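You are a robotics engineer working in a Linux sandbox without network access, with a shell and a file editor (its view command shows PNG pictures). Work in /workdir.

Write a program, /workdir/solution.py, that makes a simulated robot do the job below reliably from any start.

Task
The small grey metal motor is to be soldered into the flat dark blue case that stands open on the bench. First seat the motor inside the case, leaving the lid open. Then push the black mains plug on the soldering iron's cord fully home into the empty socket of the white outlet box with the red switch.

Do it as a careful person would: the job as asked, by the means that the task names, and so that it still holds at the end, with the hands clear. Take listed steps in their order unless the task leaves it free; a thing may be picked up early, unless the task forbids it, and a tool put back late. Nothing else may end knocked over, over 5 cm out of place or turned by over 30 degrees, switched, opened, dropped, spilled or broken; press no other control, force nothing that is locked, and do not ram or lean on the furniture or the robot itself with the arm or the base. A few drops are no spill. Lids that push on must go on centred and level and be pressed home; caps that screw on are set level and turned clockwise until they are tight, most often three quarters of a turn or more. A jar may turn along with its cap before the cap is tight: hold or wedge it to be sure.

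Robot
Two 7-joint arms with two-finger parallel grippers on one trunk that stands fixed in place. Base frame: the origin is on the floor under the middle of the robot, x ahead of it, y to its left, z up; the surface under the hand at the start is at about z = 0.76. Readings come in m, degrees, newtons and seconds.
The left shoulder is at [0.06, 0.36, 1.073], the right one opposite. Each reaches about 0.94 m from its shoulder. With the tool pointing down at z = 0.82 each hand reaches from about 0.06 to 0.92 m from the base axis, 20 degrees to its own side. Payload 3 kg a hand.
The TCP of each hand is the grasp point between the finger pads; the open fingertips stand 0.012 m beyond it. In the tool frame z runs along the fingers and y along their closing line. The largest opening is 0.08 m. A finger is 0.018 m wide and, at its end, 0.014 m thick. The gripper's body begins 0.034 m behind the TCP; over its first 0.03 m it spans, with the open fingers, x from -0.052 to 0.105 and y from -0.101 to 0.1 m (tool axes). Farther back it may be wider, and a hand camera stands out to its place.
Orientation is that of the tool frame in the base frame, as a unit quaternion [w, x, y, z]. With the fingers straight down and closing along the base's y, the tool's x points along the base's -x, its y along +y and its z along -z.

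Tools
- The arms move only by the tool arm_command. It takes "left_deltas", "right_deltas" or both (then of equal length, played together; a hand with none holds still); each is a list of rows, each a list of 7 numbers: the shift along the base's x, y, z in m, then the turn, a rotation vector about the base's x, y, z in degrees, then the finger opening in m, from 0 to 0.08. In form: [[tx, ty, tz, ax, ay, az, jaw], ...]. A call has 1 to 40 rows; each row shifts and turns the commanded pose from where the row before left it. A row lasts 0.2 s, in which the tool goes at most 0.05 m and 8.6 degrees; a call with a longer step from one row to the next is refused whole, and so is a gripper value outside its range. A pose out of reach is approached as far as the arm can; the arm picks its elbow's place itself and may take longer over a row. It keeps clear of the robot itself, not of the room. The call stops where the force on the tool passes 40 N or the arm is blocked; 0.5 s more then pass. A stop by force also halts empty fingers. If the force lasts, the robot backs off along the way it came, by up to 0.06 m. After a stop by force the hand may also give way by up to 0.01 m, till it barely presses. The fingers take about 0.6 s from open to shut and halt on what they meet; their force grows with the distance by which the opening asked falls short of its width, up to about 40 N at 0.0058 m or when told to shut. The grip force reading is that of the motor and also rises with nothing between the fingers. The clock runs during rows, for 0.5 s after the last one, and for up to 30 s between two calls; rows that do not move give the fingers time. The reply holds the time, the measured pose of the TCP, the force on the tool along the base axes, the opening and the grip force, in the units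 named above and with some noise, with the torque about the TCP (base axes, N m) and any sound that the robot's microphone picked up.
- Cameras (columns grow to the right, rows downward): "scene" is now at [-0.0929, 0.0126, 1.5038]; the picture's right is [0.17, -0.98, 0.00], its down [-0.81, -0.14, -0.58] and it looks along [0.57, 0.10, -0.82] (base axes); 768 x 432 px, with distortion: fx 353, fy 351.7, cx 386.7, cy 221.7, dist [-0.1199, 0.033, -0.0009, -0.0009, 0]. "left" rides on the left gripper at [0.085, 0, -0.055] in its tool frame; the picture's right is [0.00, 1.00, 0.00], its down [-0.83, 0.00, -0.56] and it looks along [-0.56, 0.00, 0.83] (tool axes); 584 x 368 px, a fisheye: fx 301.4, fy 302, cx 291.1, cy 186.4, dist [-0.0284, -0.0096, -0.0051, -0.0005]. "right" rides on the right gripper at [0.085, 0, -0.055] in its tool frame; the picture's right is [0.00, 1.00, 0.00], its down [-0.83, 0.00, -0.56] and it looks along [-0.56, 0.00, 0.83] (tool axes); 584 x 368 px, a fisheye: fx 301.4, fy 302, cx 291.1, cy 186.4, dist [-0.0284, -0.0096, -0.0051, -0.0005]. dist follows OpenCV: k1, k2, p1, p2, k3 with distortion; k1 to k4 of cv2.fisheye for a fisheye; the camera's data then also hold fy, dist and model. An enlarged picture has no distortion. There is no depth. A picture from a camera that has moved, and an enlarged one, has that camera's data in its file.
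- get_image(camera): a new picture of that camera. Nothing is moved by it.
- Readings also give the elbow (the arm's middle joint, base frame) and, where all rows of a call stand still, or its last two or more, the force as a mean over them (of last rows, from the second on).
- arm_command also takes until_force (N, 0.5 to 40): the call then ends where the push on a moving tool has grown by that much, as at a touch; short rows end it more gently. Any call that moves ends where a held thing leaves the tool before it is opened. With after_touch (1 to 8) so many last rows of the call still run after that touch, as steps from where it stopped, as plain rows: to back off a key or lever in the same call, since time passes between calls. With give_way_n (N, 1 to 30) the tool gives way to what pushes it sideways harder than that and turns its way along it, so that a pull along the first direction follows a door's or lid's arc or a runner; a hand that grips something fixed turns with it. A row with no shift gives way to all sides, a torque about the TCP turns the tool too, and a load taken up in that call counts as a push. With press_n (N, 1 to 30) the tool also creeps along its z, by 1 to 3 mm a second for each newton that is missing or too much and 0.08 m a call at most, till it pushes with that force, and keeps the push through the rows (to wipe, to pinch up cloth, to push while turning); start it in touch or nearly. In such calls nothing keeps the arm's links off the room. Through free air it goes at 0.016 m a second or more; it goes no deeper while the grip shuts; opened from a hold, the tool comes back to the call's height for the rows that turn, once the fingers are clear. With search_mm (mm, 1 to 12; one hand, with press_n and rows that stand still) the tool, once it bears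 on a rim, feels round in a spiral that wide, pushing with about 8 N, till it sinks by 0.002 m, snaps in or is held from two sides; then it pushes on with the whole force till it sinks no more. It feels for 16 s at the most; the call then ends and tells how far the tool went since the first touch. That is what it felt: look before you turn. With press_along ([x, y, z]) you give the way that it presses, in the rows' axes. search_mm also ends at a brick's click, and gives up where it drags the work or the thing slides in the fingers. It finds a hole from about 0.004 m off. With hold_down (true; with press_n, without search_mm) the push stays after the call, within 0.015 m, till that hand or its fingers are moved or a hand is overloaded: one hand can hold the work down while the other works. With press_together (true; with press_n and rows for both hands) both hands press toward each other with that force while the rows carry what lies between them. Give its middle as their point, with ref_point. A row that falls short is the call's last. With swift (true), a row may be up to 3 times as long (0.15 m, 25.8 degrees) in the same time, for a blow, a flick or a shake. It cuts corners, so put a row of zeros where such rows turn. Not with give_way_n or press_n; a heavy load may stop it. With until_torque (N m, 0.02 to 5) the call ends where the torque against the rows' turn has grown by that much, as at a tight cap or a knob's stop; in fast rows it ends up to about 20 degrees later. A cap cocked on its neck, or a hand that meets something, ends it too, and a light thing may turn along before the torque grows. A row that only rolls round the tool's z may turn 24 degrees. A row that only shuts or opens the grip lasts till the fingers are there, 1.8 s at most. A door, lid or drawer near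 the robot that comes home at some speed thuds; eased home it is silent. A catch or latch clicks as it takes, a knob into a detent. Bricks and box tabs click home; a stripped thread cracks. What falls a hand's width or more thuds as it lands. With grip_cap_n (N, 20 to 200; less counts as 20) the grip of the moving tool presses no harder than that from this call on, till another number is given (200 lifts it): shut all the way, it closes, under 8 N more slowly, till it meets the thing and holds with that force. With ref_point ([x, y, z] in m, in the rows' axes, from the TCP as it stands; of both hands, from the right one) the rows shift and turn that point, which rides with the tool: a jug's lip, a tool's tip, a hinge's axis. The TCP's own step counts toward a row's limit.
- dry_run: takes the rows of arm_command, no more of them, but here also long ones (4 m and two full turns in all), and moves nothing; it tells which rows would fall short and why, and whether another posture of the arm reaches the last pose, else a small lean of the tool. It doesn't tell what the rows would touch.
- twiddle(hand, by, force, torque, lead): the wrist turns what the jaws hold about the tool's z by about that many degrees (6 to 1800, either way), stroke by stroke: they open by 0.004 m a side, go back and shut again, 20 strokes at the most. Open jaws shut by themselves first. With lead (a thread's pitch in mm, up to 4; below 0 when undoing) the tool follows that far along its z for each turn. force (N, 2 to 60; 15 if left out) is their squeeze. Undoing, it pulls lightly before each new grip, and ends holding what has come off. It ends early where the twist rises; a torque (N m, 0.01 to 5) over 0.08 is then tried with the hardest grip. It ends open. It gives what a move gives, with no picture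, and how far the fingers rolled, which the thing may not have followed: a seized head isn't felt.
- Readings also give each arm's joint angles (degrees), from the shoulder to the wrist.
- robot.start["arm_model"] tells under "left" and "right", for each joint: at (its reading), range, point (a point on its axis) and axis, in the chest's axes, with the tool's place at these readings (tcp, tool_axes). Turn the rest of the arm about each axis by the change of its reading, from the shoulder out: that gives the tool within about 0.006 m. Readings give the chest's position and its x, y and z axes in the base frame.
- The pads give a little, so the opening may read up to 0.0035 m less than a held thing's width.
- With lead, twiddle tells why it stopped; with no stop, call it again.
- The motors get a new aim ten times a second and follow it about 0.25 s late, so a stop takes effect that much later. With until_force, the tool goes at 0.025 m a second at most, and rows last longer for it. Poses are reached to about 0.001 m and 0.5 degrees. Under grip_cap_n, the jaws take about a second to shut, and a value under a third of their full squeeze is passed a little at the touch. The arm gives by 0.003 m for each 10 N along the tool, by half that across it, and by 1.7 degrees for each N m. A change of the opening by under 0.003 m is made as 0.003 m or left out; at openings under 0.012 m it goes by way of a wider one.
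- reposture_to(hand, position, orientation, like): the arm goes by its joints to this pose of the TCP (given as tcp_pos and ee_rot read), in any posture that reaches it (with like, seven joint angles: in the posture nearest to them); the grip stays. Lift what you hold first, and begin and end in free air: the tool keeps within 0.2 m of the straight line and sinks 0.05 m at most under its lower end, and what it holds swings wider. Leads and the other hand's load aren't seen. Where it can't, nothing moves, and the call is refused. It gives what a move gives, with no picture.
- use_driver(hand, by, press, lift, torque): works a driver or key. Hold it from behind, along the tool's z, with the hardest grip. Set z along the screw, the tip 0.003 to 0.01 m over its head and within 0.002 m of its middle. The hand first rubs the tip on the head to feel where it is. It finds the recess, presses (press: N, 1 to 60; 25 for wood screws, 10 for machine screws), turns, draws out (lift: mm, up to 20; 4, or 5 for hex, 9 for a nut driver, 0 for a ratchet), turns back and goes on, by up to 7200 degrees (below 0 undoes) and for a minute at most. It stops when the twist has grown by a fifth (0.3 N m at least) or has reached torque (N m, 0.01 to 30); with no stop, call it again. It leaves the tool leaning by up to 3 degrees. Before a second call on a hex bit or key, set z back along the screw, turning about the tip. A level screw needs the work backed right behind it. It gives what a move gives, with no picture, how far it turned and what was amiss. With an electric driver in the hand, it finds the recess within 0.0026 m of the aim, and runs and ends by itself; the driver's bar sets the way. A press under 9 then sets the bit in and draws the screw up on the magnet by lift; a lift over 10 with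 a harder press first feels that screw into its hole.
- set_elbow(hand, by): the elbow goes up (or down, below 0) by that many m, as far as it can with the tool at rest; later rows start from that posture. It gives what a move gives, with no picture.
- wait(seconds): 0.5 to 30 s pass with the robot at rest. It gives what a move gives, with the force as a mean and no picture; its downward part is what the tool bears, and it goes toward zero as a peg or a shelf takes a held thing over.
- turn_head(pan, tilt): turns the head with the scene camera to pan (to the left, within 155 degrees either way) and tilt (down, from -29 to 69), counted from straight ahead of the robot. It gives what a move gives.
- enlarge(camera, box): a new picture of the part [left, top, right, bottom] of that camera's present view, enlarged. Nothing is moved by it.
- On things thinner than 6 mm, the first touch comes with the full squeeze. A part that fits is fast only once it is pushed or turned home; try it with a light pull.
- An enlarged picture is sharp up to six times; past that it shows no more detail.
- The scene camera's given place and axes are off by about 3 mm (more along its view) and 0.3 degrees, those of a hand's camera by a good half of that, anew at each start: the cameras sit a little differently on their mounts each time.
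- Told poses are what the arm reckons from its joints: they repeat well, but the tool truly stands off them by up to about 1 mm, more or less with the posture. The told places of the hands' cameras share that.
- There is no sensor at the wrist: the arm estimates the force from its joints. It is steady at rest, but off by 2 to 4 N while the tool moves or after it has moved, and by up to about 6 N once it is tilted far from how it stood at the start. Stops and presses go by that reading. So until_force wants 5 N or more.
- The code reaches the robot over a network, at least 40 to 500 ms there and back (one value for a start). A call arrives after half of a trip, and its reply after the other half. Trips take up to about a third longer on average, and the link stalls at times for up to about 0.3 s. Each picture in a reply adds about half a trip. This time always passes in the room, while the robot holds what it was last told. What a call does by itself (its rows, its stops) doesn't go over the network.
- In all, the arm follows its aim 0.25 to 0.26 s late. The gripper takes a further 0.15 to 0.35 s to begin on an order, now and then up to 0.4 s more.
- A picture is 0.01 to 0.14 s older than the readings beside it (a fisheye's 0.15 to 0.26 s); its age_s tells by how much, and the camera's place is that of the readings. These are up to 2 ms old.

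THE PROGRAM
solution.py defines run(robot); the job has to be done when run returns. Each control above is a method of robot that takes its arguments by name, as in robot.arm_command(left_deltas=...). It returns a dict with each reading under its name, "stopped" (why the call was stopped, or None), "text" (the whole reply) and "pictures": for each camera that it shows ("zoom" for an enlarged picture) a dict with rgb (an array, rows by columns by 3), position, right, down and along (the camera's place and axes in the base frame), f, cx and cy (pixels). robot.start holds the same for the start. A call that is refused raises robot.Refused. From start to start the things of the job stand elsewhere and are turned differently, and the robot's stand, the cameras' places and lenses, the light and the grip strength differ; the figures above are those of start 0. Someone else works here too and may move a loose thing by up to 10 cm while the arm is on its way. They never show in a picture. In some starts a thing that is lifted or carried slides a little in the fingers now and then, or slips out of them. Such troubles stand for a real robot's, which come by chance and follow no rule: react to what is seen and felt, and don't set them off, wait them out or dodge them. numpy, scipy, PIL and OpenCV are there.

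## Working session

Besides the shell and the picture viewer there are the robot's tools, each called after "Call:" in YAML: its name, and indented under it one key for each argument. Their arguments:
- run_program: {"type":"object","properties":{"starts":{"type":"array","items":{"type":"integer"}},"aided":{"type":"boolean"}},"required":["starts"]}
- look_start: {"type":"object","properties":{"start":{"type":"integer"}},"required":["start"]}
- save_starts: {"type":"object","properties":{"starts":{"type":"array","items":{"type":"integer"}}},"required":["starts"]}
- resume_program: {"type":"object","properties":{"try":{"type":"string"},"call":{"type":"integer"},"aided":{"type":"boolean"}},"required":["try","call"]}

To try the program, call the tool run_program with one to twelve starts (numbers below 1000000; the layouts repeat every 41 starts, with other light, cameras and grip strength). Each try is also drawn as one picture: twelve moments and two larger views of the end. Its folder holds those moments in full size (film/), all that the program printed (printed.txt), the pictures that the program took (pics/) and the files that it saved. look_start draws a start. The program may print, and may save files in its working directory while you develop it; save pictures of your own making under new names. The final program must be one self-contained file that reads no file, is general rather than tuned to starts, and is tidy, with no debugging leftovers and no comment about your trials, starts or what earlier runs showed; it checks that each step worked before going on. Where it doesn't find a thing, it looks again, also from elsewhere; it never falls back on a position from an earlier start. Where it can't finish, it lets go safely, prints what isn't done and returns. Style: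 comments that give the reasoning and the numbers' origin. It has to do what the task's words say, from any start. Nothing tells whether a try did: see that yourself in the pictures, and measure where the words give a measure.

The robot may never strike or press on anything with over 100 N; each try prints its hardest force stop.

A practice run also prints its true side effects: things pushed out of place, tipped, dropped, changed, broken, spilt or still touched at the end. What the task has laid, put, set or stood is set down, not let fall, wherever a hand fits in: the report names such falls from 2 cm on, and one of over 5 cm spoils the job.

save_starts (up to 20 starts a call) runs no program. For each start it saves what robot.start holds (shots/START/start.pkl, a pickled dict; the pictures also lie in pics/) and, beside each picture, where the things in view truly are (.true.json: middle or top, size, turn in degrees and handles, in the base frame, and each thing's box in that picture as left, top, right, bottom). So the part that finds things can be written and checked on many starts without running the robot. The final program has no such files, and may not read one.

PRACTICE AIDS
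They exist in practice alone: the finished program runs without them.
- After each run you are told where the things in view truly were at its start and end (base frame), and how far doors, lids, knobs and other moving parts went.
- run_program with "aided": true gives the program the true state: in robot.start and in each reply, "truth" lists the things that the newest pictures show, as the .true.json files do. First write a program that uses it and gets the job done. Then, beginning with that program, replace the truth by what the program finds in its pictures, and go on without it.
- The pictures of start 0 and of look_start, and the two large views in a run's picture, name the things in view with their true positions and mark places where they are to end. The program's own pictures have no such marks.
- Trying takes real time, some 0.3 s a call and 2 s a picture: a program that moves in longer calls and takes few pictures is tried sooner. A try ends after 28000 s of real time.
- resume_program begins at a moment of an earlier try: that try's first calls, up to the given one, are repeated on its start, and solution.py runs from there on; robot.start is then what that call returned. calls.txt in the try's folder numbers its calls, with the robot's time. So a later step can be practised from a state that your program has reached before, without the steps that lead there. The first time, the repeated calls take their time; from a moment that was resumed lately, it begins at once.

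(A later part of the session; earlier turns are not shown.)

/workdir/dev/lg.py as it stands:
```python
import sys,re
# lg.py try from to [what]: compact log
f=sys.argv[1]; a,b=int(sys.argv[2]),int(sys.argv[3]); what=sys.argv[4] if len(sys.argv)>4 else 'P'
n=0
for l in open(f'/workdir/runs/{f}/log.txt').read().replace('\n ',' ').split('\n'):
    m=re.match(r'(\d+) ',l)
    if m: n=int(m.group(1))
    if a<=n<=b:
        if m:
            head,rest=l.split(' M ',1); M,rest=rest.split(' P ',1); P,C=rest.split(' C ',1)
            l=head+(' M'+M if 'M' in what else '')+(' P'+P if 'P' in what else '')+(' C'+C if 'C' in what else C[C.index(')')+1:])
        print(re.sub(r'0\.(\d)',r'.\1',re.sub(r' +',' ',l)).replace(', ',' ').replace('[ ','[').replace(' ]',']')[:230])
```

Call:
run_program:
  starts: [51,52,53,54,57,59,60,61,62,63]
  aided: true

```text
start 51: the program ran to its end; ended at 319 s after 209 calls; force stops 0; side effects: none; picture: runs/027_start51/film.png
truly, at the start (base frame, m): small motor middle [0.591, 0.185, 0.77], turned -171.0 degrees; flat bit case middle [0.653, 0.002, 0.768], turned -83.0 degrees; soldering iron plug middle [0.608, 0.13, 0.781], turned 4.0 degrees; socket middle [0.885, 0.04, 0.79], turned -90.0 degrees; white solvent dish middle [0.59, -0.29, 0.777], turned -90.0 degrees; steel parts dish middle [0.67, -0.18, 0.77], turned -90.0 degrees; blue bottle cap middle [0.75, -0.295, 0.871], turned -90.0 degrees; soldering iron cord middle [0.588, 0.283, 0.765]; large screwdriver middle [0.71, 0.335, 0.771], turned -15.0 degrees; bit case lid middle [0.648, 0.045, 0.816], turned to 95.0 degrees (shut 0.0, open 95.0); alcohol bottle middle [0.75, -0.295, 0.818], turned -90.0 degrees; spliced stiff wire middle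 [0.772, -0.194, 0.763], turned -82.0 degrees; nipper handle middle [0.715, 0.34, 0.778], turned to 29.8 degrees (shut 0.0, open 30.0); wire nippers middle [0.708, 0.387, 0.767], turned 5.0 degrees; small screwdriver middle [0.733, 0.292, 0.767], turned -18.0 degrees; test lamp middle [0.84, -0.145, 0.784], turned -85.0 degrees
truly, at the end (base frame, m): small motor middle [0.653, -0.004, 0.775], turned 97.0 degrees; flat bit case middle [0.653, 0.002, 0.768], turned -83.0 degrees; soldering iron plug middle [0.885, 0.04, 0.804], turned -90.0 degrees; socket middle [0.885, 0.04, 0.79], turned -90.0 degrees; blue bottle cap middle [0.75, -0.295, 0.871], turned -90.0 degrees; soldering iron cord middle [0.639, 0.269, 0.767]; steel parts dish middle [0.67, -0.18, 0.77], turned -90.0 degrees; large screwdriver middle [0.71, 0.335, 0.771], turned -15.0 degrees; white solvent dish middle [0.59, -0.29, 0.777], turned -90.0 degrees; nipper handle middle [0.716, 0.34, 0.778], turned to 29.8 degrees (shut 0.0, open 30.0); alcohol bottle middle [0.75, -0.295, 0.818], turned -90.0 degrees; small screwdriver middle [0.733, 0.292, 0.767], turned -18.0 degrees; bit case lid middle [0.648, 0.045, 0.816], turned to 95.0 degrees (shut 0.0, open 95.0); spliced stiff wire middle [0.772, -0.194, 0.763], turned -82.0 degrees; wire nippers middle [0.708, 0.387, 0.767], turned 5.0 degrees; red test probe middle [0.77, 0.368, 0.77], turned -138.0 degrees
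truly, parts that move: bit case lid turns from 0 (shut) to 95 (open) degrees: 95 at the start, 95 to 95 on the way, 95 at the end; nipper handle turns from 0 (shut) to 30 (open) degrees: 29.8 at the start, 29.8 to 29.8 on the way, 29.8 at the end; iron temperature wheel turns from -125 (shut) to 125 (open) degrees: 25 at the start, 25 to 25 on the way, 25 at the end; tweezer leaf turns from 0 (shut) to 3 (open) degrees: 3.2 at the start, 3.2 to 3.2 on the way, 3.2 at the end; bench outlet switch turns from -12 (shut) to 12 (open) degrees: -12 at the start, -12 to -12 on the way, -12 at the end; stand solder reel turns from -720 (shut) to 720 (open) degrees: 0 at the start, 0 to 0 on the way, 0 at the end; cells drawer slides from 0 (shut) to 105 (open) mm: 0 at the start, 0 to 0 on the way, 0 at the end; salvage drawer slides from 0 (shut) to 105 (open) mm: 0 at the start, 0 to 0 on the way, 0 at the end
Setback: the motor didn't come down on the case's floor
Setback: stopped in row 5 (left hand): the held thing left the tool; the commanded pose is now the measured one
pushed 0.804 True; Done.

start 52: the program ran to its end; ended at 265 s after 180 calls; force stops 0; side effects: none; picture: runs/027_start52/film.png
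truly, at the start (base frame, m): small motor middle [0.377, -0.005, 0.77], turned 73.0 degrees; flat bit case middle [0.638, 0.152, 0.768], turned -91.0 degrees; soldering iron plug middle [0.682, 0.062, 0.781], turned 155.0 degrees; socket middle [0.885, 0.04, 0.79], turned -90.0 degrees; bit case lid middle [0.639, 0.196, 0.816], turned to 95.0 degrees (shut 0.0, open 95.0); soldering iron cord middle [0.611, 0.307, 0.765]; large screwdriver middle [0.71, 0.335, 0.771], turned -15.0 degrees; nipper handle middle [0.715, 0.34, 0.778], turned to 29.8 degrees (shut 0.0, open 30.0); small screwdriver middle [0.733, 0.292, 0.767], turned -18.0 degrees; wire nippers middle [0.708, 0.387, 0.767], turned 5.0 degrees; red test probe middle [0.77, 0.368, 0.77], turned -137.0 degrees; old toothbrush middle [0.793, 0.354, 0.767], turned -37.0 degrees; black test probe middle [0.759, 0.439, 0.766], turned 10.0 degrees; white solvent dish middle [0.59, -0.29, 0.777], turned -90.0 degrees; blue bottle cap middle [0.75, -0.295, 0.871], turned -90.0 degrees; red meter plug middle [0.781, 0.492, 0.793], turned -87.0 degrees
truly, at the end (base frame, m): small motor middle [0.634, 0.143, 0.775], turned 89.0 degrees; flat bit case middle [0.638, 0.152, 0.768], turned -91.0 degrees; soldering iron plug middle [0.885, 0.04, 0.805], turned -90.0 degrees; socket middle [0.885, 0.04, 0.79], turned -90.0 degrees; bit case lid middle [0.639, 0.196, 0.816], turned to 95.0 degrees (shut 0.0, open 95.0); blue bottle cap middle [0.75, -0.295, 0.871], turned -90.0 degrees; soldering iron cord middle [0.641, 0.269, 0.773]; steel parts dish middle [0.67, -0.18, 0.77], turned -90.0 degrees; large screwdriver middle [0.71, 0.335, 0.771], turned -15.0 degrees; white solvent dish middle [0.59, -0.29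, 0.777], turned -90.0 degrees; nipper handle middle [0.715, 0.34, 0.778], turned to 29.8 degrees (shut 0.0, open 30.0); alcohol bottle middle [0.75, -0.295, 0.818], turned -90.0 degrees; small screwdriver middle [0.733, 0.292, 0.767], turned -18.0 degrees; spliced stiff wire middle [0.772, -0.194, 0.763], turned -82.0 degrees; wire nippers middle [0.708, 0.387, 0.767], turned 5.0 degrees; red test probe middle [0.77, 0.368, 0.77], turned -137.0 degrees
truly, parts that move: bit case lid turns from 0 (shut) to 95 (open) degrees: 95 at the start, 95 to 95 on the way, 95 at the end; nipper handle turns from 0 (shut) to 30 (open) degrees: 29.8 at the start, 29.8 to 29.8 on the way, 29.8 at the end; iron temperature wheel turns from -125 (shut) to 125 (open) degrees: 25 at the start, 25 to 25 on the way, 25 at the end; bench outlet switch turns from -12 (shut) to 12 (open) degrees: -12 at the start, -12 to -12 on the way, -12 at the end; tweezer leaf turns from 0 (shut) to 3 (open) degrees: 3.2 at the start, 3.2 to 3.2 on the way, 3.2 at the end; stand solder reel turns from -720 (shut) to 720 (open) degrees: 0 at the start, 0 to 0 on the way, 0 at the end; salvage drawer slides from 0 (shut) to 105 (open) mm: 0 at the start, 0 to 0 on the way, 0 at the end; cells drawer slides from 0 (shut) to 105 (open) mm: 0 at the start, 0 to 0 on the way, 0 at the end
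Setback: stopped in row 3 (right hand): the held thing left the tool; the commanded pose is now the measured one
Setback: stopped in row 11 (right hand): the held thing left the tool; the commanded pose is now the measured one
pushed 0.805 True; Done.

start 53: the program ran to its end; ended at 157 s after 111 calls; force stops 0; side effects: none; picture: runs/027_start53/film.png
truly, at the start (base frame, m): small motor middle [0.469, 0.207, 0.77], turned -134.0 degrees; flat bit case middle [0.612, -0.053, 0.768], turned 67.0 degrees; soldering iron plug middle [0.742, -0.038, 0.781], turned -68.0 degrees; socket middle [0.885, 0.04, 0.79], turned -90.0 degrees; bit case lid middle [0.595, -0.094, 0.816], turned to 95.0 degrees (shut 0.0, open 95.0); blue bottle cap middle [0.75, -0.295, 0.871], turned -90.0 degrees; white solvent dish middle [0.59, -0.29, 0.777], turned -90.0 degrees; large screwdriver middle [0.71, 0.335, 0.771], turned -15.0 degrees; soldering iron cord middle [0.597, 0.262, 0.765]; nipper handle middle [0.715, 0.34, 0.778], turned to 29.8 degrees (shut 0.0, open 30.0); small screwdriver middle [0.733, 0.292, 0.767], turned -18.0 degrees; steel parts dish middle [0.67, -0.18, 0.77], turned -90.0 degrees; wire nippers middle [0.708, 0.387, 0.767], turned 5.0 degrees; alcohol bottle middle [0.75, -0.295, 0.818], turned -90.0 degrees; red test probe middle [0.77, 0.368, 0.77], turned -137.0 degrees; old toothbrush middle [0.793, 0.354, 0.767], turned -37.0 degrees
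truly, at the end (base frame, m): small motor middle [0.608, -0.053, 0.775], turned -114.0 degrees; flat bit case middle [0.612, -0.053, 0.768], turned 67.0 degrees; soldering iron plug middle [0.885, 0.04, 0.805], turned -90.0 degrees; socket middle [0.885, 0.04, 0.79], turned -90.0 degrees; bit case lid middle [0.595, -0.094, 0.816], turned to 95.0 degrees (shut 0.0, open 95.0); blue bottle cap middle [0.75, -0.295, 0.871], turned -90.0 degrees; soldering iron cord middle [0.622, 0.285, 0.767]; steel parts dish middle [0.67, -0.18, 0.77], turned -90.0 degrees; large screwdriver middle [0.71, 0.335, 0.771], turned -15.0 degrees; white solvent dish middle [0.59, -0.29, 0.777], turned -90.0 degrees; nipper handle middle [0.715, 0.34, 0.778], turned to 29.8 degrees (shut 0.0, open 30.0); alcohol bottle middle [0.75, -0.295, 0.818], turned -90.0 degrees; small screwdriver middle [0.733, 0.292, 0.767], turned -18.0 degrees; wire nippers middle [0.708, 0.387, 0.767], turned 5.0 degrees; spliced stiff wire middle [0.772, -0.194, 0.763], turned -82.0 degrees; red test probe middle [0.77, 0.368, 0.77], turned -137.0 degrees
truly, parts that move: bit case lid turns from 0 (shut) to 95 (open) degrees: 95 at the start, 95 to 95 on the way, 95 at the end; nipper handle turns from 0 (shut) to 30 (open) degrees: 29.8 at the start, 29.8 to 29.8 on the way, 29.8 at the end; multimeter dial turns from -150 (shut) to 150 (open) degrees: -60 at the start, -60 to -60 on the way, -60 at the end; tweezer leaf turns from 0 (shut) to 3 (open) degrees: 3.2 at the start, 3.2 to 3.2 on the way, 3.2 at the end; iron temperature wheel turns from -125 (shut) to 125 (open) degrees: 25 at the start, 25 to 25 on the way, 25 at the end; bench outlet switch turns from -12 (shut) to 12 (open) degrees: -12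 at the start, -12 to -12 on the way, -12 at the end; cells drawer slides from 0 (shut) to 105 (open) mm: 0 at the start, 0 to 0 on the way, 0 at the end; stand solder reel turns from -720 (shut) to 720 (open) degrees: 0 at the start, 0 to 0 on the way, 0 at the end
pushed 0.805 True; Done.

start 54: the program ran to its end; ended at 194 s after 155 calls; force stops 0; side effects: none; picture: runs/027_start54/film.png
truly, at the start (base frame, m): small motor middle [0.361, 0.098, 0.77], turned 40.0 degrees; flat bit case middle [0.575, 0.021, 0.768], turned 64.0 degrees; soldering iron plug middle [0.692, 0.072, 0.781], turned 76.0 degrees; socket middle [0.885, 0.04, 0.79], turned -90.0 degrees; blue bottle cap middle [0.75, -0.295, 0.871], turned -90.0 degrees; large screwdriver middle [0.71, 0.335, 0.771], turned -15.0 degrees; soldering iron cord middle [0.614, 0.295, 0.765]; alcohol bottle middle [0.75, -0.295, 0.818], turned -90.0 degrees; steel parts dish middle [0.67, -0.18, 0.77], turned -90.0 degrees; nipper handle middle [0.715, 0.34, 0.778], turned to 29.8 degrees (shut 0.0, open 30.0); wire nippers middle [0.708, 0.387, 0.767], turned 5.0 degrees; bit case lid middle [0.556, -0.019, 0.816], turned to 95.0 degrees (shut 0.0, open 95.0); white solvent dish middle [0.59, -0.29, 0.777], turned -90.0 degrees; spliced stiff wire middle [0.772, -0.194, 0.763], turned -82.0 degrees; small screwdriver middle [0.733, 0.292, 0.767], turned -18.0 degrees; test lamp middle [0.84, -0.145, 0.784], turned -85.0 degrees
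truly, at the end (base frame, m): small motor middle [0.576, 0.027, 0.774], turned 65.0 degrees; flat bit case middle [0.575, 0.021, 0.768], turned 64.0 degrees; soldering iron plug middle [0.885, 0.04, 0.804], turned -90.0 degrees; socket middle [0.885, 0.04, 0.79], turned -90.0 degrees; blue bottle cap middle [0.75, -0.295, 0.871], turned -90.0 degrees; bit case lid middle [0.556, -0.019, 0.816], turned to 95.0 degrees (shut 0.0, open 95.0); soldering iron cord middle [0.629, 0.262, 0.768]; steel parts dish middle [0.67, -0.18, 0.77], turned -90.0 degrees; large screwdriver middle [0.71, 0.335, 0.771], turned -15.0 degrees; white solvent dish middle [0.59, -0.29, 0.777], turned -90.0 degrees; nipper handle middle [0.715, 0.34, 0.778], turned to 29.8 degrees (shut 0.0, open 30.0); alcohol bottle middle [0.75, -0.295, 0.818], turned -90.0 degrees; small screwdriver middle [0.733, 0.292, 0.767], turned -18.0 degrees; spliced stiff wire middle [0.772, -0.194, 0.763], turned -82.0 degrees; wire nippers middle [0.708, 0.387, 0.767], turned 5.0 degrees; red test probe middle [0.77, 0.368, 0.77], turned -137.0 degrees
truly, parts that move: nipper handle turns from 0 (shut) to 30 (open) degrees: 29.8 at the start, 29.8 to 29.8 on the way, 29.8 at the end; bit case lid turns from 0 (shut) to 95 (open) degrees: 95 at the start, 95 to 95 on the way, 95 at the end; tweezer leaf turns from 0 (shut) to 3 (open) degrees: 3.2 at the start, 3.2 to 3.2 on the way, 3.2 at the end; iron temperature wheel turns from -125 (shut) to 125 (open) degrees: 25 at the start, 25 to 25 on the way, 25 at the end; bench outlet switch turns from -12 (shut) to 12 (open) degrees: -12 at the start, -12 to -12 on the way, -12 at the end; stand solder reel turns from -720 (shut) to 720 (open) degrees: 0 at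 the start, 0 to 0 on the way, 0 at the end; cells drawer slides from 0 (shut) to 105 (open) mm: 0 at the start, 0 to 0 on the way, 0 at the end; salvage drawer slides from 0 (shut) to 105 (open) mm: 0 at the start, 0 to 0 on the way, 0 at the end
Setback: the motor isn't where it was
pushed 0.804 True; Done.

start 57: the program ran to its end; ended at 204 s after 146 calls; force stops 0; side effects: none; picture: runs/027_start57/film.png
truly, at the start (base frame, m): small motor middle [0.475, 0.012, 0.77], turned 158.0 degrees; flat bit case middle [0.628, 0.019, 0.768], turned -53.0 degrees; soldering iron plug middle [0.552, 0.2, 0.781], turned 5.0 degrees; socket middle [0.885, 0.09, 0.79], turned -90.0 degrees; blue bottle cap middle [0.75, -0.245, 0.871], turned -90.0 degrees; alcohol bottle middle [0.75, -0.245, 0.818], turned -90.0 degrees; white solvent dish middle [0.59, -0.24, 0.777], turned -90.0 degrees; steel parts dish middle [0.67, -0.13, 0.77], turned -90.0 degrees; soldering iron cord middle [0.574, 0.333, 0.765]; spliced stiff wire middle [0.772, -0.144, 0.763], turned -82.0 degrees; large screwdriver middle [0.71, 0.385, 0.771], turned -15.0 degrees; bit case lid middle [0.601, 0.054, 0.816], turned to 95.0 degrees (shut 0.0, open 95.0); nipper handle middle [0.716, 0.39, 0.778], turned to 29.8 degrees (shut 0.0, open 30.0); test lamp middle [0.84, -0.095, 0.784], turned -85.0 degrees; wire nippers middle [0.708, 0.437, 0.767], turned 5.0 degrees; small screwdriver middle [0.733, 0.342, 0.767], turned -18.0 degrees
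truly, at the end (base frame, m): small motor middle [0.624, 0.016, 0.775], turned 127.0 degrees; flat bit case middle [0.628, 0.019, 0.768], turned -53.0 degrees; soldering iron plug middle [0.885, 0.09, 0.804], turned -90.0 degrees; socket middle [0.885, 0.09, 0.79], turned -90.0 degrees; blue bottle cap middle [0.75, -0.245, 0.871], turned -90.0 degrees; soldering iron cord middle [0.618, 0.317, 0.769]; bit case lid middle [0.601, 0.054, 0.816], turned to 95.0 degrees (shut 0.0, open 95.0); steel parts dish middle [0.67, -0.13, 0.77], turned -90.0 degrees; large screwdriver middle [0.71, 0.385, 0.771], turned -15.0 degrees; white solvent dish middle [0.59, -0.24, 0.777], turned -90.0 degrees; nipper handle middle [0.716, 0.39, 0.778], turned to 29.8 degrees (shut 0.0, open 30.0); alcohol bottle middle [0.75, -0.245, 0.818], turned -90.0 degrees; small screwdriver middle [0.733, 0.342, 0.767], turned -18.0 degrees; wire nippers middle [0.708, 0.437, 0.767], turned 5.0 degrees; spliced stiff wire middle [0.772, -0.144, 0.763], turned -82.0 degrees; red test probe middle [0.77, 0.418, 0.77], turned -137.0 degrees
truly, parts that move: bit case lid turns from 0 (shut) to 95 (open) degrees: 95 at the start, 95 to 95 on the way, 95 at the end; nipper handle turns from 0 (shut) to 30 (open) degrees: 29.8 at the start, 29.8 to 29.8 on the way, 29.8 at the end; tweezer leaf turns from 0 (shut) to 3 (open) degrees: 3.2 at the start, 3.2 to 3.2 on the way, 3.2 at the end; iron temperature wheel turns from -125 (shut) to 125 (open) degrees: 25 at the start, 25 to 25 on the way, 25 at the end; bench outlet switch turns from -12 (shut) to 12 (open) degrees: -12 at the start, -12 to -12 on the way, -12 at the end; stand solder reel turns from -720 (shut) to 720 (open) degrees: 0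 at the start, 0 to 0 on the way, 0 at the end; cells drawer slides from 0 (shut) to 105 (open) mm: 0 at the start, 0 to 0 on the way, 0 at the end; salvage drawer slides from 0 (shut) to 105 (open) mm: 0 at the start, 0 to 0 on the way, 0 at the end
Setback: stopped in row 13 (right hand): the held thing left the tool; the commanded pose is now the measured one
pushed 0.804 True; Done.

start 59: the program ran to its end; ended at 286 s after 185 calls; force stops 0; side effects: none; picture: runs/027_start59/film.png
truly, at the start (base frame, m): small motor middle [0.309, -0.006, 0.77], turned -107.0 degrees; flat bit case middle [0.665, 0.032, 0.768], turned -177.0 degrees; soldering iron plug middle [0.636, 0.186, 0.781], turned 78.0 degrees; socket middle [0.885, 0.04, 0.79], turned -90.0 degrees; blue bottle cap middle [0.75, -0.295, 0.871], turned -90.0 degrees; white solvent dish middle [0.59, -0.29, 0.777], turned -90.0 degrees; alcohol bottle middle [0.75, -0.295, 0.818], turned -90.0 degrees; steel parts dish middle [0.67, -0.18, 0.77], turned -90.0 degrees; soldering iron cord middle [0.609, 0.314, 0.765]; large screwdriver middle [0.71, 0.335, 0.771], turned -15.0 degrees; spliced stiff wire middle [0.772, -0.194, 0.763], turned -82.0 degrees; nipper handle middle [0.715, 0.34, 0.778], turned to 29.8 degrees (shut 0.0, open 30.0); small screwdriver middle [0.733, 0.292, 0.767], turned -18.0 degrees; bit case lid middle [0.709, 0.034, 0.816], turned to 95.0 degrees (shut 0.0, open 95.0); wire nippers middle [0.708, 0.387, 0.767], turned 5.0 degrees; test lamp middle [0.84, -0.145, 0.784], turned -85.0 degrees
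truly, at the end (base frame, m): small motor middle [0.657, 0.033, 0.775], turned -177.0 degrees; flat bit case middle [0.665, 0.032, 0.768], turned -177.0 degrees; soldering iron plug middle [0.885, 0.04, 0.804], turned -90.0 degrees; socket middle [0.885, 0.04, 0.79], turned -90.0 degrees; blue bottle cap middle [0.75, -0.295, 0.871], turned -90.0 degrees; soldering iron cord middle [0.64, 0.26, 0.77]; steel parts dish middle [0.67, -0.18, 0.77], turned -90.0 degrees; large screwdriver middle [0.71, 0.335, 0.771], turned -15.0 degrees; white solvent dish middle [0.59, -0.29, 0.777], turned -90.0 degrees; nipper handle middle [0.716, 0.34, 0.778], turned to 29.8 degrees (shut 0.0, open 30.0); alcohol bottle middle [0.75, -0.295, 0.818], turned -90.0 degrees; small screwdriver middle [0.733, 0.292, 0.767], turned -18.0 degrees; bit case lid middle [0.708, 0.034, 0.816], turned to 94.1 degrees (shut 0.0, open 95.0); wire nippers middle [0.708, 0.387, 0.767], turned 5.0 degrees; spliced stiff wire middle [0.772, -0.194, 0.763], turned -82.0 degrees; red test probe middle [0.77, 0.368, 0.77], turned -138.0 degrees
truly, parts that move: nipper handle turns from 0 (shut) to 30 (open) degrees: 29.8 at the start, 29.8 to 29.8 on the way, 29.8 at the end; bit case lid turns from 0 (shut) to 95 (open) degrees: 95 at the start, 79.6 to 95 on the way, 94.1 at the end; iron temperature wheel turns from -125 (shut) to 125 (open) degrees: 25 at the start, 25 to 25 on the way, 25 at the end; bench outlet switch turns from -12 (shut) to 12 (open) degrees: -12 at the start, -12 to -12 on the way, -12 at the end; stand solder reel turns from -720 (shut) to 720 (open) degrees: 0 at the start, 0 to 0 on the way, 0 at the end; salvage drawer slides from 0 (shut) to 105 (open) mm: 0 at the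 start, 0 to 0 on the way, 0 at the end; cells drawer slides from 0 (shut) to 105 (open) mm: 0 at the start, 0 to 0 on the way, 0 at the end; resistors drawer slides from 0 (shut) to 105 (open) mm: 0 at the start, 0 to 0 on the way, 0 at the end
Setback: stopped in row 2 (right hand): the held thing left the tool; the commanded pose is now the measured one
pushed 0.804 True; Done.

start 60: the program ran to its end; ended at 156 s after 121 calls; force stops 0; side effects: none; picture: runs/027_start60/film.png
truly, at the start (base frame, m): small motor middle [0.446, -0.125, 0.77], turned -29.0 degrees; flat bit case middle [0.551, -0.096, 0.768], turned -116.0 degrees; soldering iron plug middle [0.692, -0.075, 0.781], turned 44.0 degrees; socket middle [0.885, -0.01, 0.79], turned -90.0 degrees; large screwdriver middle [0.71, 0.285, 0.771], turned -15.0 degrees; soldering iron cord middle [0.605, 0.193, 0.764]; blue bottle cap middle [0.75, -0.345, 0.871], turned -90.0 degrees; nipper handle middle [0.715, 0.29, 0.778], turned to 29.8 degrees (shut 0.0, open 30.0); small screwdriver middle [0.733, 0.242, 0.767], turned -18.0 degrees; wire nippers middle [0.708, 0.337, 0.767], turned 5.0 degrees; white solvent dish middle [0.59, -0.34, 0.777], turned -90.0 degrees; bit case lid middle [0.57, -0.057, 0.816], turned to 95.0 degrees (shut 0.0, open 95.0); steel parts dish middle [0.67, -0.23, 0.77], turned -90.0 degrees; red test probe middle [0.77, 0.318, 0.77], turned -137.0 degrees; alcohol bottle middle [0.75, -0.345, 0.818], turned -90.0 degrees; old toothbrush middle [0.793, 0.304, 0.767], turned -37.0 degrees
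truly, at the end (base frame, m): small motor middle [0.558, -0.098, 0.775], turned 64.0 degrees; flat bit case middle [0.551, -0.096, 0.768], turned -116.0 degrees; soldering iron plug middle [0.885, -0.01, 0.804], turned -90.0 degrees; socket middle [0.885, -0.01, 0.79], turned -90.0 degrees; blue bottle cap middle [0.75, -0.345, 0.871], turned -90.0 degrees; soldering iron cord middle [0.647, 0.197, 0.769]; bit case lid middle [0.57, -0.057, 0.816], turned to 95.0 degrees (shut 0.0, open 95.0); steel parts dish middle [0.67, -0.23, 0.77], turned -90.0 degrees; large screwdriver middle [0.71, 0.285, 0.771], turned -15.0 degrees; white solvent dish middle [0.59, -0.34, 0.777], turned -90.0 degrees; nipper handle middle [0.715, 0.29, 0.778], turned to 29.8 degrees (shut 0.0, open 30.0); alcohol bottle middle [0.75, -0.345, 0.818], turned -90.0 degrees; small screwdriver middle [0.733, 0.242, 0.767], turned -18.0 degrees; spliced stiff wire middle [0.772, -0.244, 0.763], turned -82.0 degrees; wire nippers middle [0.708, 0.337, 0.767], turned 5.0 degrees; red test probe middle [0.77, 0.318, 0.77], turned -138.0 degrees
truly, parts that move: nipper handle turns from 0 (shut) to 30 (open) degrees: 29.8 at the start, 29.8 to 29.8 on the way, 29.8 at the end; bit case lid turns from 0 (shut) to 95 (open) degrees: 95 at the start, 95 to 95 on the way, 95 at the end; iron temperature wheel turns from -125 (shut) to 125 (open) degrees: 25 at the start, 25 to 25 on the way, 25 at the end; bench outlet switch turns from -12 (shut) to 12 (open) degrees: -12 at the start, -12 to -12 on the way, -12 at the end; stand solder reel turns from -720 (shut) to 720 (open) degrees: 0 at the start, 0 to 0 on the way, 0 at the end; parts box lid turns from 0 (shut) to 110 (open) degrees: 91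 at the start, 91 to 91 on the way, 91 at the end
pushed 0.804 True; Done.

start 61: the program ran to its end; ended at 356 s after 407 calls; force stops 0; side effects: none; picture: runs/027_start61/film.png
truly, at the start (base frame, m): small motor middle [0.292, 0.102, 0.77], turned -143.0 degrees; flat bit case middle [0.554, 0.136, 0.768], turned 84.0 degrees; soldering iron plug middle [0.73, 0.04, 0.781], turned 59.0 degrees; socket middle [0.885, 0.04, 0.79], turned -90.0 degrees; blue bottle cap middle [0.75, -0.295, 0.871], turned -90.0 degrees; white solvent dish middle [0.59, -0.29, 0.777], turned -90.0 degrees; steel parts dish middle [0.67, -0.18, 0.77], turned -90.0 degrees; alcohol bottle middle [0.75, -0.295, 0.818], turned -90.0 degrees; spliced stiff wire middle [0.772, -0.194, 0.763], turned -82.0 degrees; large screwdriver middle [0.71, 0.335, 0.771], turned -15.0 degrees; test lamp middle [0.84, -0.145, 0.784], turned -85.0 degrees; bit case lid middle [0.549, 0.092, 0.816], turned to 95.0 degrees (shut 0.0, open 95.0); soldering iron cord middle [0.61, 0.28, 0.765]; wire nippers middle [0.708, 0.387, 0.767], turned 5.0 degrees; nipper handle middle [0.715, 0.34, 0.778], turned to 29.8 degrees (shut 0.0, open 30.0); black meter lead middle [0.673, 0.531, 0.763]
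truly, at the end (base frame, m): flat bit case middle [0.554, 0.136, 0.768], turned 84.0 degrees; soldering iron plug middle [0.73, 0.04, 0.781], turned 59.0 degrees; socket middle [0.885, 0.04, 0.79], turned -90.0 degrees; bit case lid middle [0.549, 0.092, 0.816], turned to 95.0 degrees (shut 0.0, open 95.0); white solvent dish middle [0.59, -0.29, 0.777], turned -90.0 degrees; soldering iron cord middle [0.61, 0.28, 0.765]; large screwdriver middle [0.71, 0.335, 0.771], turned -15.0 degrees; steel parts dish middle [0.67, -0.18, 0.77], turned -90.0 degrees; blue bottle cap middle [0.75, -0.295, 0.871], turned -90.0 degrees; nipper handle middle [0.715, 0.34, 0.778], turned to 29.8 degrees (shut 0.0, open 30.0); wire nippers middle [0.708, 0.387, 0.767], turned 5.0 degrees; alcohol bottle middle [0.75, -0.295, 0.818], turned -90.0 degrees; small screwdriver middle [0.733, 0.292, 0.767], turned -18.0 degrees; spliced stiff wire middle [0.772, -0.194, 0.763], turned -82.0 degrees; red test probe middle [0.77, 0.369, 0.77], turned -137.0 degrees; black meter lead middle [0.673, 0.531, 0.763]
truly, parts that move: bit case lid turns from 0 (shut) to 95 (open) degrees: 95 at the start, 95 to 95 on the way, 95 at the end; nipper handle turns from 0 (shut) to 30 (open) degrees: 29.8 at the start, 29.8 to 29.8 on the way, 29.8 at the end; tweezer leaf turns from 0 (shut) to 3 (open) degrees: 3.2 at the start, 3.2 to 3.2 on the way, 3.2 at the end; bench outlet switch turns from -12 (shut) to 12 (open) degrees: -12 at the start, -12 to -12 on the way, -12 at the end
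Setback: stopped in row 25 (left hand): the held thing left the tool; the commanded pose is now the measured one
Setback: the motor isn't to be seen
Setback: the motor isn't to be seen
Setback: the motor isn't to be seen
Setback: the motor isn't to be seen
Not done, as last seen: the motor isn't seated in the case; the plug isn't home in the socket

start 62: the program ran to its end; ended at 212 s after 164 calls; force stops 0; side effects: none; picture: runs/027_start62/film.png
truly, at the start (base frame, m): small motor middle [0.698, 0.089, 0.771], turned 115.0 degrees; flat bit case middle [0.694, -0.017, 0.768], turned -146.0 degrees; soldering iron plug middle [0.654, 0.091, 0.781], turned -17.0 degrees; socket middle [0.885, 0.04, 0.79], turned -90.0 degrees; white solvent dish middle [0.59, -0.29, 0.777], turned -90.0 degrees; large screwdriver middle [0.71, 0.335, 0.771], turned -15.0 degrees; blue bottle cap middle [0.75, -0.295, 0.871], turned -90.0 degrees; soldering iron cord middle [0.595, 0.283, 0.764]; steel parts dish middle [0.67, -0.18, 0.77], turned -90.0 degrees; nipper handle middle [0.715, 0.34, 0.778], turned to 29.8 degrees (shut 0.0, open 30.0); small screwdriver middle [0.733, 0.292, 0.767], turned -18.0 degrees; wire nippers middle [0.708, 0.387, 0.767], turned 5.0 degrees; alcohol bottle middle [0.75, -0.295, 0.818], turned -90.0 degrees; bit case lid middle [0.73, 0.008, 0.816], turned to 95.0 degrees (shut 0.0, open 95.0); red test probe middle [0.77, 0.368, 0.77], turned -137.0 degrees; spliced stiff wire middle [0.772, -0.194, 0.763], turned -82.0 degrees
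truly, at the end (base frame, m): small motor middle [0.684, -0.023, 0.775], turned -55.0 degrees; flat bit case middle [0.694, -0.017, 0.768], turned -146.0 degrees; soldering iron plug middle [0.885, 0.04, 0.804], turned -90.0 degrees; socket middle [0.885, 0.04, 0.79], turned -90.0 degrees; blue bottle cap middle [0.75, -0.295, 0.871], turned -90.0 degrees; soldering iron cord middle [0.647, 0.286, 0.766]; steel parts dish middle [0.67, -0.18, 0.77], turned -90.0 degrees; large screwdriver middle [0.71, 0.335, 0.771], turned -15.0 degrees; white solvent dish middle [0.59, -0.29, 0.777], turned -90.0 degrees; nipper handle middle [0.715, 0.34, 0.778], turned to 29.8 degrees (shut 0.0, open 30.0); alcohol bottle middle [0.75, -0.295, 0.818], turned -90.0 degrees; small screwdriver middle [0.733, 0.292, 0.767], turned -18.0 degrees; bit case lid middle [0.73, 0.008, 0.816], turned to 95.0 degrees (shut 0.0, open 95.0); wire nippers middle [0.708, 0.387, 0.767], turned 5.0 degrees; spliced stiff wire middle [0.772, -0.194, 0.763], turned -82.0 degrees; red test probe middle [0.77, 0.368, 0.77], turned -137.0 degrees
truly, parts that move: nipper handle turns from 0 (shut) to 30 (open) degrees: 29.8 at the start, 29.8 to 29.8 on the way, 29.8 at the end; bit case lid turns from 0 (shut) to 95 (open) degrees: 95 at the start, 95 to 95 on the way, 95 at the end; tweezer leaf turns from 0 (shut) to 3 (open) degrees: 3.2 at the start, 3.2 to 3.2 on the way, 3.2 at the end; iron temperature wheel turns from -125 (shut) to 125 (open) degrees: 25 at the start, 25 to 25 on the way, 25 at the end; bench outlet switch turns from -12 (shut) to 12 (open) degrees: -12 at the start, -12 to -12 on the way, -12 at the end; stand solder reel turns from -720 (shut) to 720 (open) degrees: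 0 at the start, 0 to 0 on the way, 0 at the end; salvage drawer slides from 0 (shut) to 105 (open) mm: 0 at the start, 0 to 0 on the way, 0 at the end; cells drawer slides from 0 (shut) to 105 (open) mm: 0 at the start, 0 to 0 on the way, 0 at the end
pushed 0.804 True; Done.

start 63: the program ran to its end; ended at 261 s after 193 calls; force stops 0; side effects: none; picture: runs/027_start63/film.png
truly, at the start (base frame, m): small motor middle [0.352, 0.213, 0.77], turned 78.0 degrees; flat bit case middle [0.687, -0.114, 0.768], turned -124.0 degrees; soldering iron plug middle [0.58, -0.076, 0.781], turned 68.0 degrees; socket middle [0.885, -0.06, 0.79], turned -90.0 degrees; soldering iron cord middle [0.59, 0.18, 0.765]; large screwdriver middle [0.71, 0.235, 0.771], turned -15.0 degrees; bit case lid middle [0.712, -0.078, 0.816], turned to 95.0 degrees (shut 0.0, open 95.0); steel parts dish middle [0.67, -0.28, 0.77], turned -90.0 degrees; white solvent dish middle [0.59, -0.39, 0.777], turned -90.0 degrees; blue bottle cap middle [0.75, -0.395, 0.871], turned -90.0 degrees; nipper handle middle [0.715, 0.24, 0.778], turned to 29.8 degrees (shut 0.0, open 30.0); wire nippers middle [0.708, 0.287, 0.767], turned 5.0 degrees; small screwdriver middle [0.733, 0.192, 0.767], turned -18.0 degrees; alcohol bottle middle [0.75, -0.395, 0.818], turned -90.0 degrees; spliced stiff wire middle [0.772, -0.294, 0.763], turned -82.0 degrees; red test probe middle [0.77, 0.268, 0.77], turned -137.0 degrees
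truly, at the end (base frame, m): small motor middle [0.689, -0.114, 0.775], turned 30.0 degrees; flat bit case middle [0.687, -0.114, 0.768], turned -124.0 degrees; soldering iron plug middle [0.885, -0.06, 0.804], turned -90.0 degrees; socket middle [0.885, -0.06, 0.79], turned -90.0 degrees; blue bottle cap middle [0.75, -0.395, 0.871], turned -90.0 degrees; soldering iron cord middle [0.62, 0.165, 0.768]; steel parts dish middle [0.67, -0.28, 0.77], turned -90.0 degrees; large screwdriver middle [0.71, 0.235, 0.771], turned -15.0 degrees; white solvent dish middle [0.59, -0.39, 0.777], turned -90.0 degrees; nipper handle middle [0.715, 0.24, 0.778], turned to 29.8 degrees (shut 0.0, open 30.0); alcohol bottle middle [0.75, -0.395, 0.818], turned -90.0 degrees; small screwdriver middle [0.733, 0.192, 0.767], turned -18.0 degrees; bit case lid middle [0.712, -0.078, 0.816], turned to 95.0 degrees (shut 0.0, open 95.0); spliced stiff wire middle [0.772, -0.294, 0.763], turned -82.0 degrees; wire nippers middle [0.708, 0.287, 0.767], turned 5.0 degrees; red test probe middle [0.77, 0.268, 0.77], turned -137.0 degrees
truly, parts that move: bit case lid turns from 0 (shut) to 95 (open) degrees: 95 at the start, 95 to 95 on the way, 95 at the end; nipper handle turns from 0 (shut) to 30 (open) degrees: 29.8 at the start, 29.8 to 29.8 on the way, 29.8 at the end; tweezer leaf turns from 0 (shut) to 3 (open) degrees: 3.2 at the start, 3.2 to 3.2 on the way, 3.2 at the end; iron temperature wheel turns from -125 (shut) to 125 (open) degrees: 25 at the start, 25 to 25 on the way, 25 at the end; bench outlet switch turns from -12 (shut) to 12 (open) degrees: -12 at the start, -12 to -12 on the way, -12 at the end; stand solder reel turns from -720 (shut) to 720 (open) degrees: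 0 at the start, 0 to 0 on the way, 0 at the end; parts box lid turns from 0 (shut) to 110 (open) degrees: 91 at the start, 91 to 91 on the way, 91 at the end
Setback: stopped in row 4 (left hand): the held thing left the tool; the commanded pose is now the measured one
Setback: stopped in row 10 (left hand): the held thing left the tool; the commanded pose is now the measured one
pushed 0.804 True; Done.
```

```bash
cd /workdir && cp dev/cores/026.py dev/cores/027.py; ls dev/cores | tail -3; python3 dev/lg.py 027_start61 15 60 M | cut -c1-260
```

```text
025.py
026.py
027.py
33 41.3 l [.3598 .5609 1.0801] [1.147e+02 -2.020e+01 1.000e-01] [-1.2 -2. .2] .08 M([.292 .102 .77] -143.0 0) 95.0 
35 45.5 r [.3599 -.5593 1.08] [-1.145e+02 -1.980e+01 1.000e-01] [.1 1.7 1.2] .08 M([.292 .102 .77] -143.0 0) 95.0 
# choose left .81 .04 [217. -20.] [84. -20.] aside None 1.1s
37 53.2 l [.2905 .1007 .9097] [2.171e+02 -2.010e+01 -1.000e-01] [1.2 -.8 -.5] .08 M([.292 .102 .77] -143.0 0) 95.0 
# check motor match .94 seen .102 shift 5.0 known-err [-1.7 -2.2 .2] yaw -.2 tilt -0/0
# best_fit motor at [.296 .102 .771] match .98 seen .404 n4 err [.3 -2.2 .5] yaw -.2 tilt 0/0 .1s
# choose left .69 .04 [217. -20.] [84. -20.] aside None .5s
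41 57.7 l [.2927 .0993 .8649] [2.166e+02 -1.990e+01 1.000e-01] [.4 -.3 -.2] .0399 M([.292 .102 .77] -143.0 0) 95.0 
42 59.5 l [.2925 .0988 .8045] [2.172e+02 -2.010e+01 -1.000e-01] [.1 -.5 .4] .0399 M([.292 .102 .77] -143.0 0) 95.0 
# check motor match .98 seen .088 shift 2.4 known-err [.3 -2.2 .5] yaw -.2 tilt 0/0
# check case match .96 seen .018 shift 2.6 known-err [-3.1 -2.4] yaw .0 lid 94.3/95.0
44 61.8 l [.2924 .1009 .775] [2.167e+02 -2.010e+01 1.000e-01] [0. -.4 .3] .0399 M([.292 .102 .77] -143.0 0) 95.0 
45 63.1 l [.2923 .1009 .775] [2.167e+02 -2.010e+01 1.000e-01] [0. -.5 .3] .0197 M([.293 .101 .771] -143.0 1) 95.0 
46 64.4 l [.2924 .0994 .8042] [216.6 -19.6 -.3] [-.7 -1.3 -1.3] .0197 M([.293 .1 .8] -143.0 1) 95.0 
47 7.2 l [.4415 .1442 .8254] [83.9 -11.7 0.] [-1.3 .6 .4] .0 M([.416 .158 .764] -43.0 90) 95.0 stopped in row 25 (left hand): the held 
!! 47 arm_command ['stopped in row 25 (left hand): the held thing left the tool; the commanded pose is now the measured one']
# seat_motor [] SETBACK stopped in row 25 (left hand): the held thing left the tool; the commanded pose is now the measured one
48 71.6 l [.4415 .1442 .8256] [84. -11.7 0.] [-1.4 .5 -.9] .0 M([.416 .153 .739] -129.0 90) 95.0 
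49 73.0 l [.4415 .1442 .8256] [84. -11.7 0.] [-1.4 .6 -.9] .013 M([.414 .146 .739] -96.0 90) 95.0 
50 75.2 l [.4244 .1701 .9098] [84.1 -11.6 -0.] [.2 .2 -.8] .013 M([.411 .136 .74] -158.0 90) 95.0 
52 78.8 l [.6032 .2477 1.0502] [89.7 -0. .2] [-1.3 -.5 -.7] .0796 M([.405 .12 .74] -116.0 90) 95.0 
54 82.9 r [.6019 -.1704 1.0497] [-9.1 -.1 .1] [.8 .8 0.] .08 M([.4 .102 .74] -93.0 90) 95.0 
# best_fit case at [.551 .134 84.113] match .83 seen 1.590 n3 err [-2.9 -2.3] yaw .1 lid 94.3/95.0 1.8s
# best_fit plug at [.728 .039 .791] match .77 seen .512 n3 err [-1.8 -1.3 .3] yaw .3 tilt 0,-0/1 1.4s
# best_fit plug at [.728 .039 .791] match .77 seen .512 n3 err [-1.9 -1.3 .3] yaw .3 tilt 0,-0/1 1.4s
# best_fit motor at [.439 .145 .773] match .01 seen .270 n3 err [4.1 47.1 37.0] yaw 21.2 tilt 90/90 .4s
# best_fit motor at [.848 .304 .771] match .56 seen .202 n3 err [452.0 203.5 3.6] yaw 125.1 tilt 0/90 .4s
# best_fit motor at [.78 .35 .771] match .40 seen .314 n3 err [384.3 25.1 31.1] yaw 123.2 tilt -4/90 .3s
# best_fit motor at [.209 .286 .771] match .24 seen .214 n3 err [-19.3 191.9 3.9] yaw -114.4 tilt 2/90 .3s
# best_fit motor at [.948 .5 .774] match .46 seen .110 n3 err [549.0 401.1 38.2] yaw 65.9 tilt 83/90 .3s
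# survey missing motor socket [-2.6 -1.2 .0] yaw .3 | M NONE | P [-1.9 -1.3 .3] yaw .3 tilt 0,-0/1 | clutter 4880 cord 2287 9.0s
```

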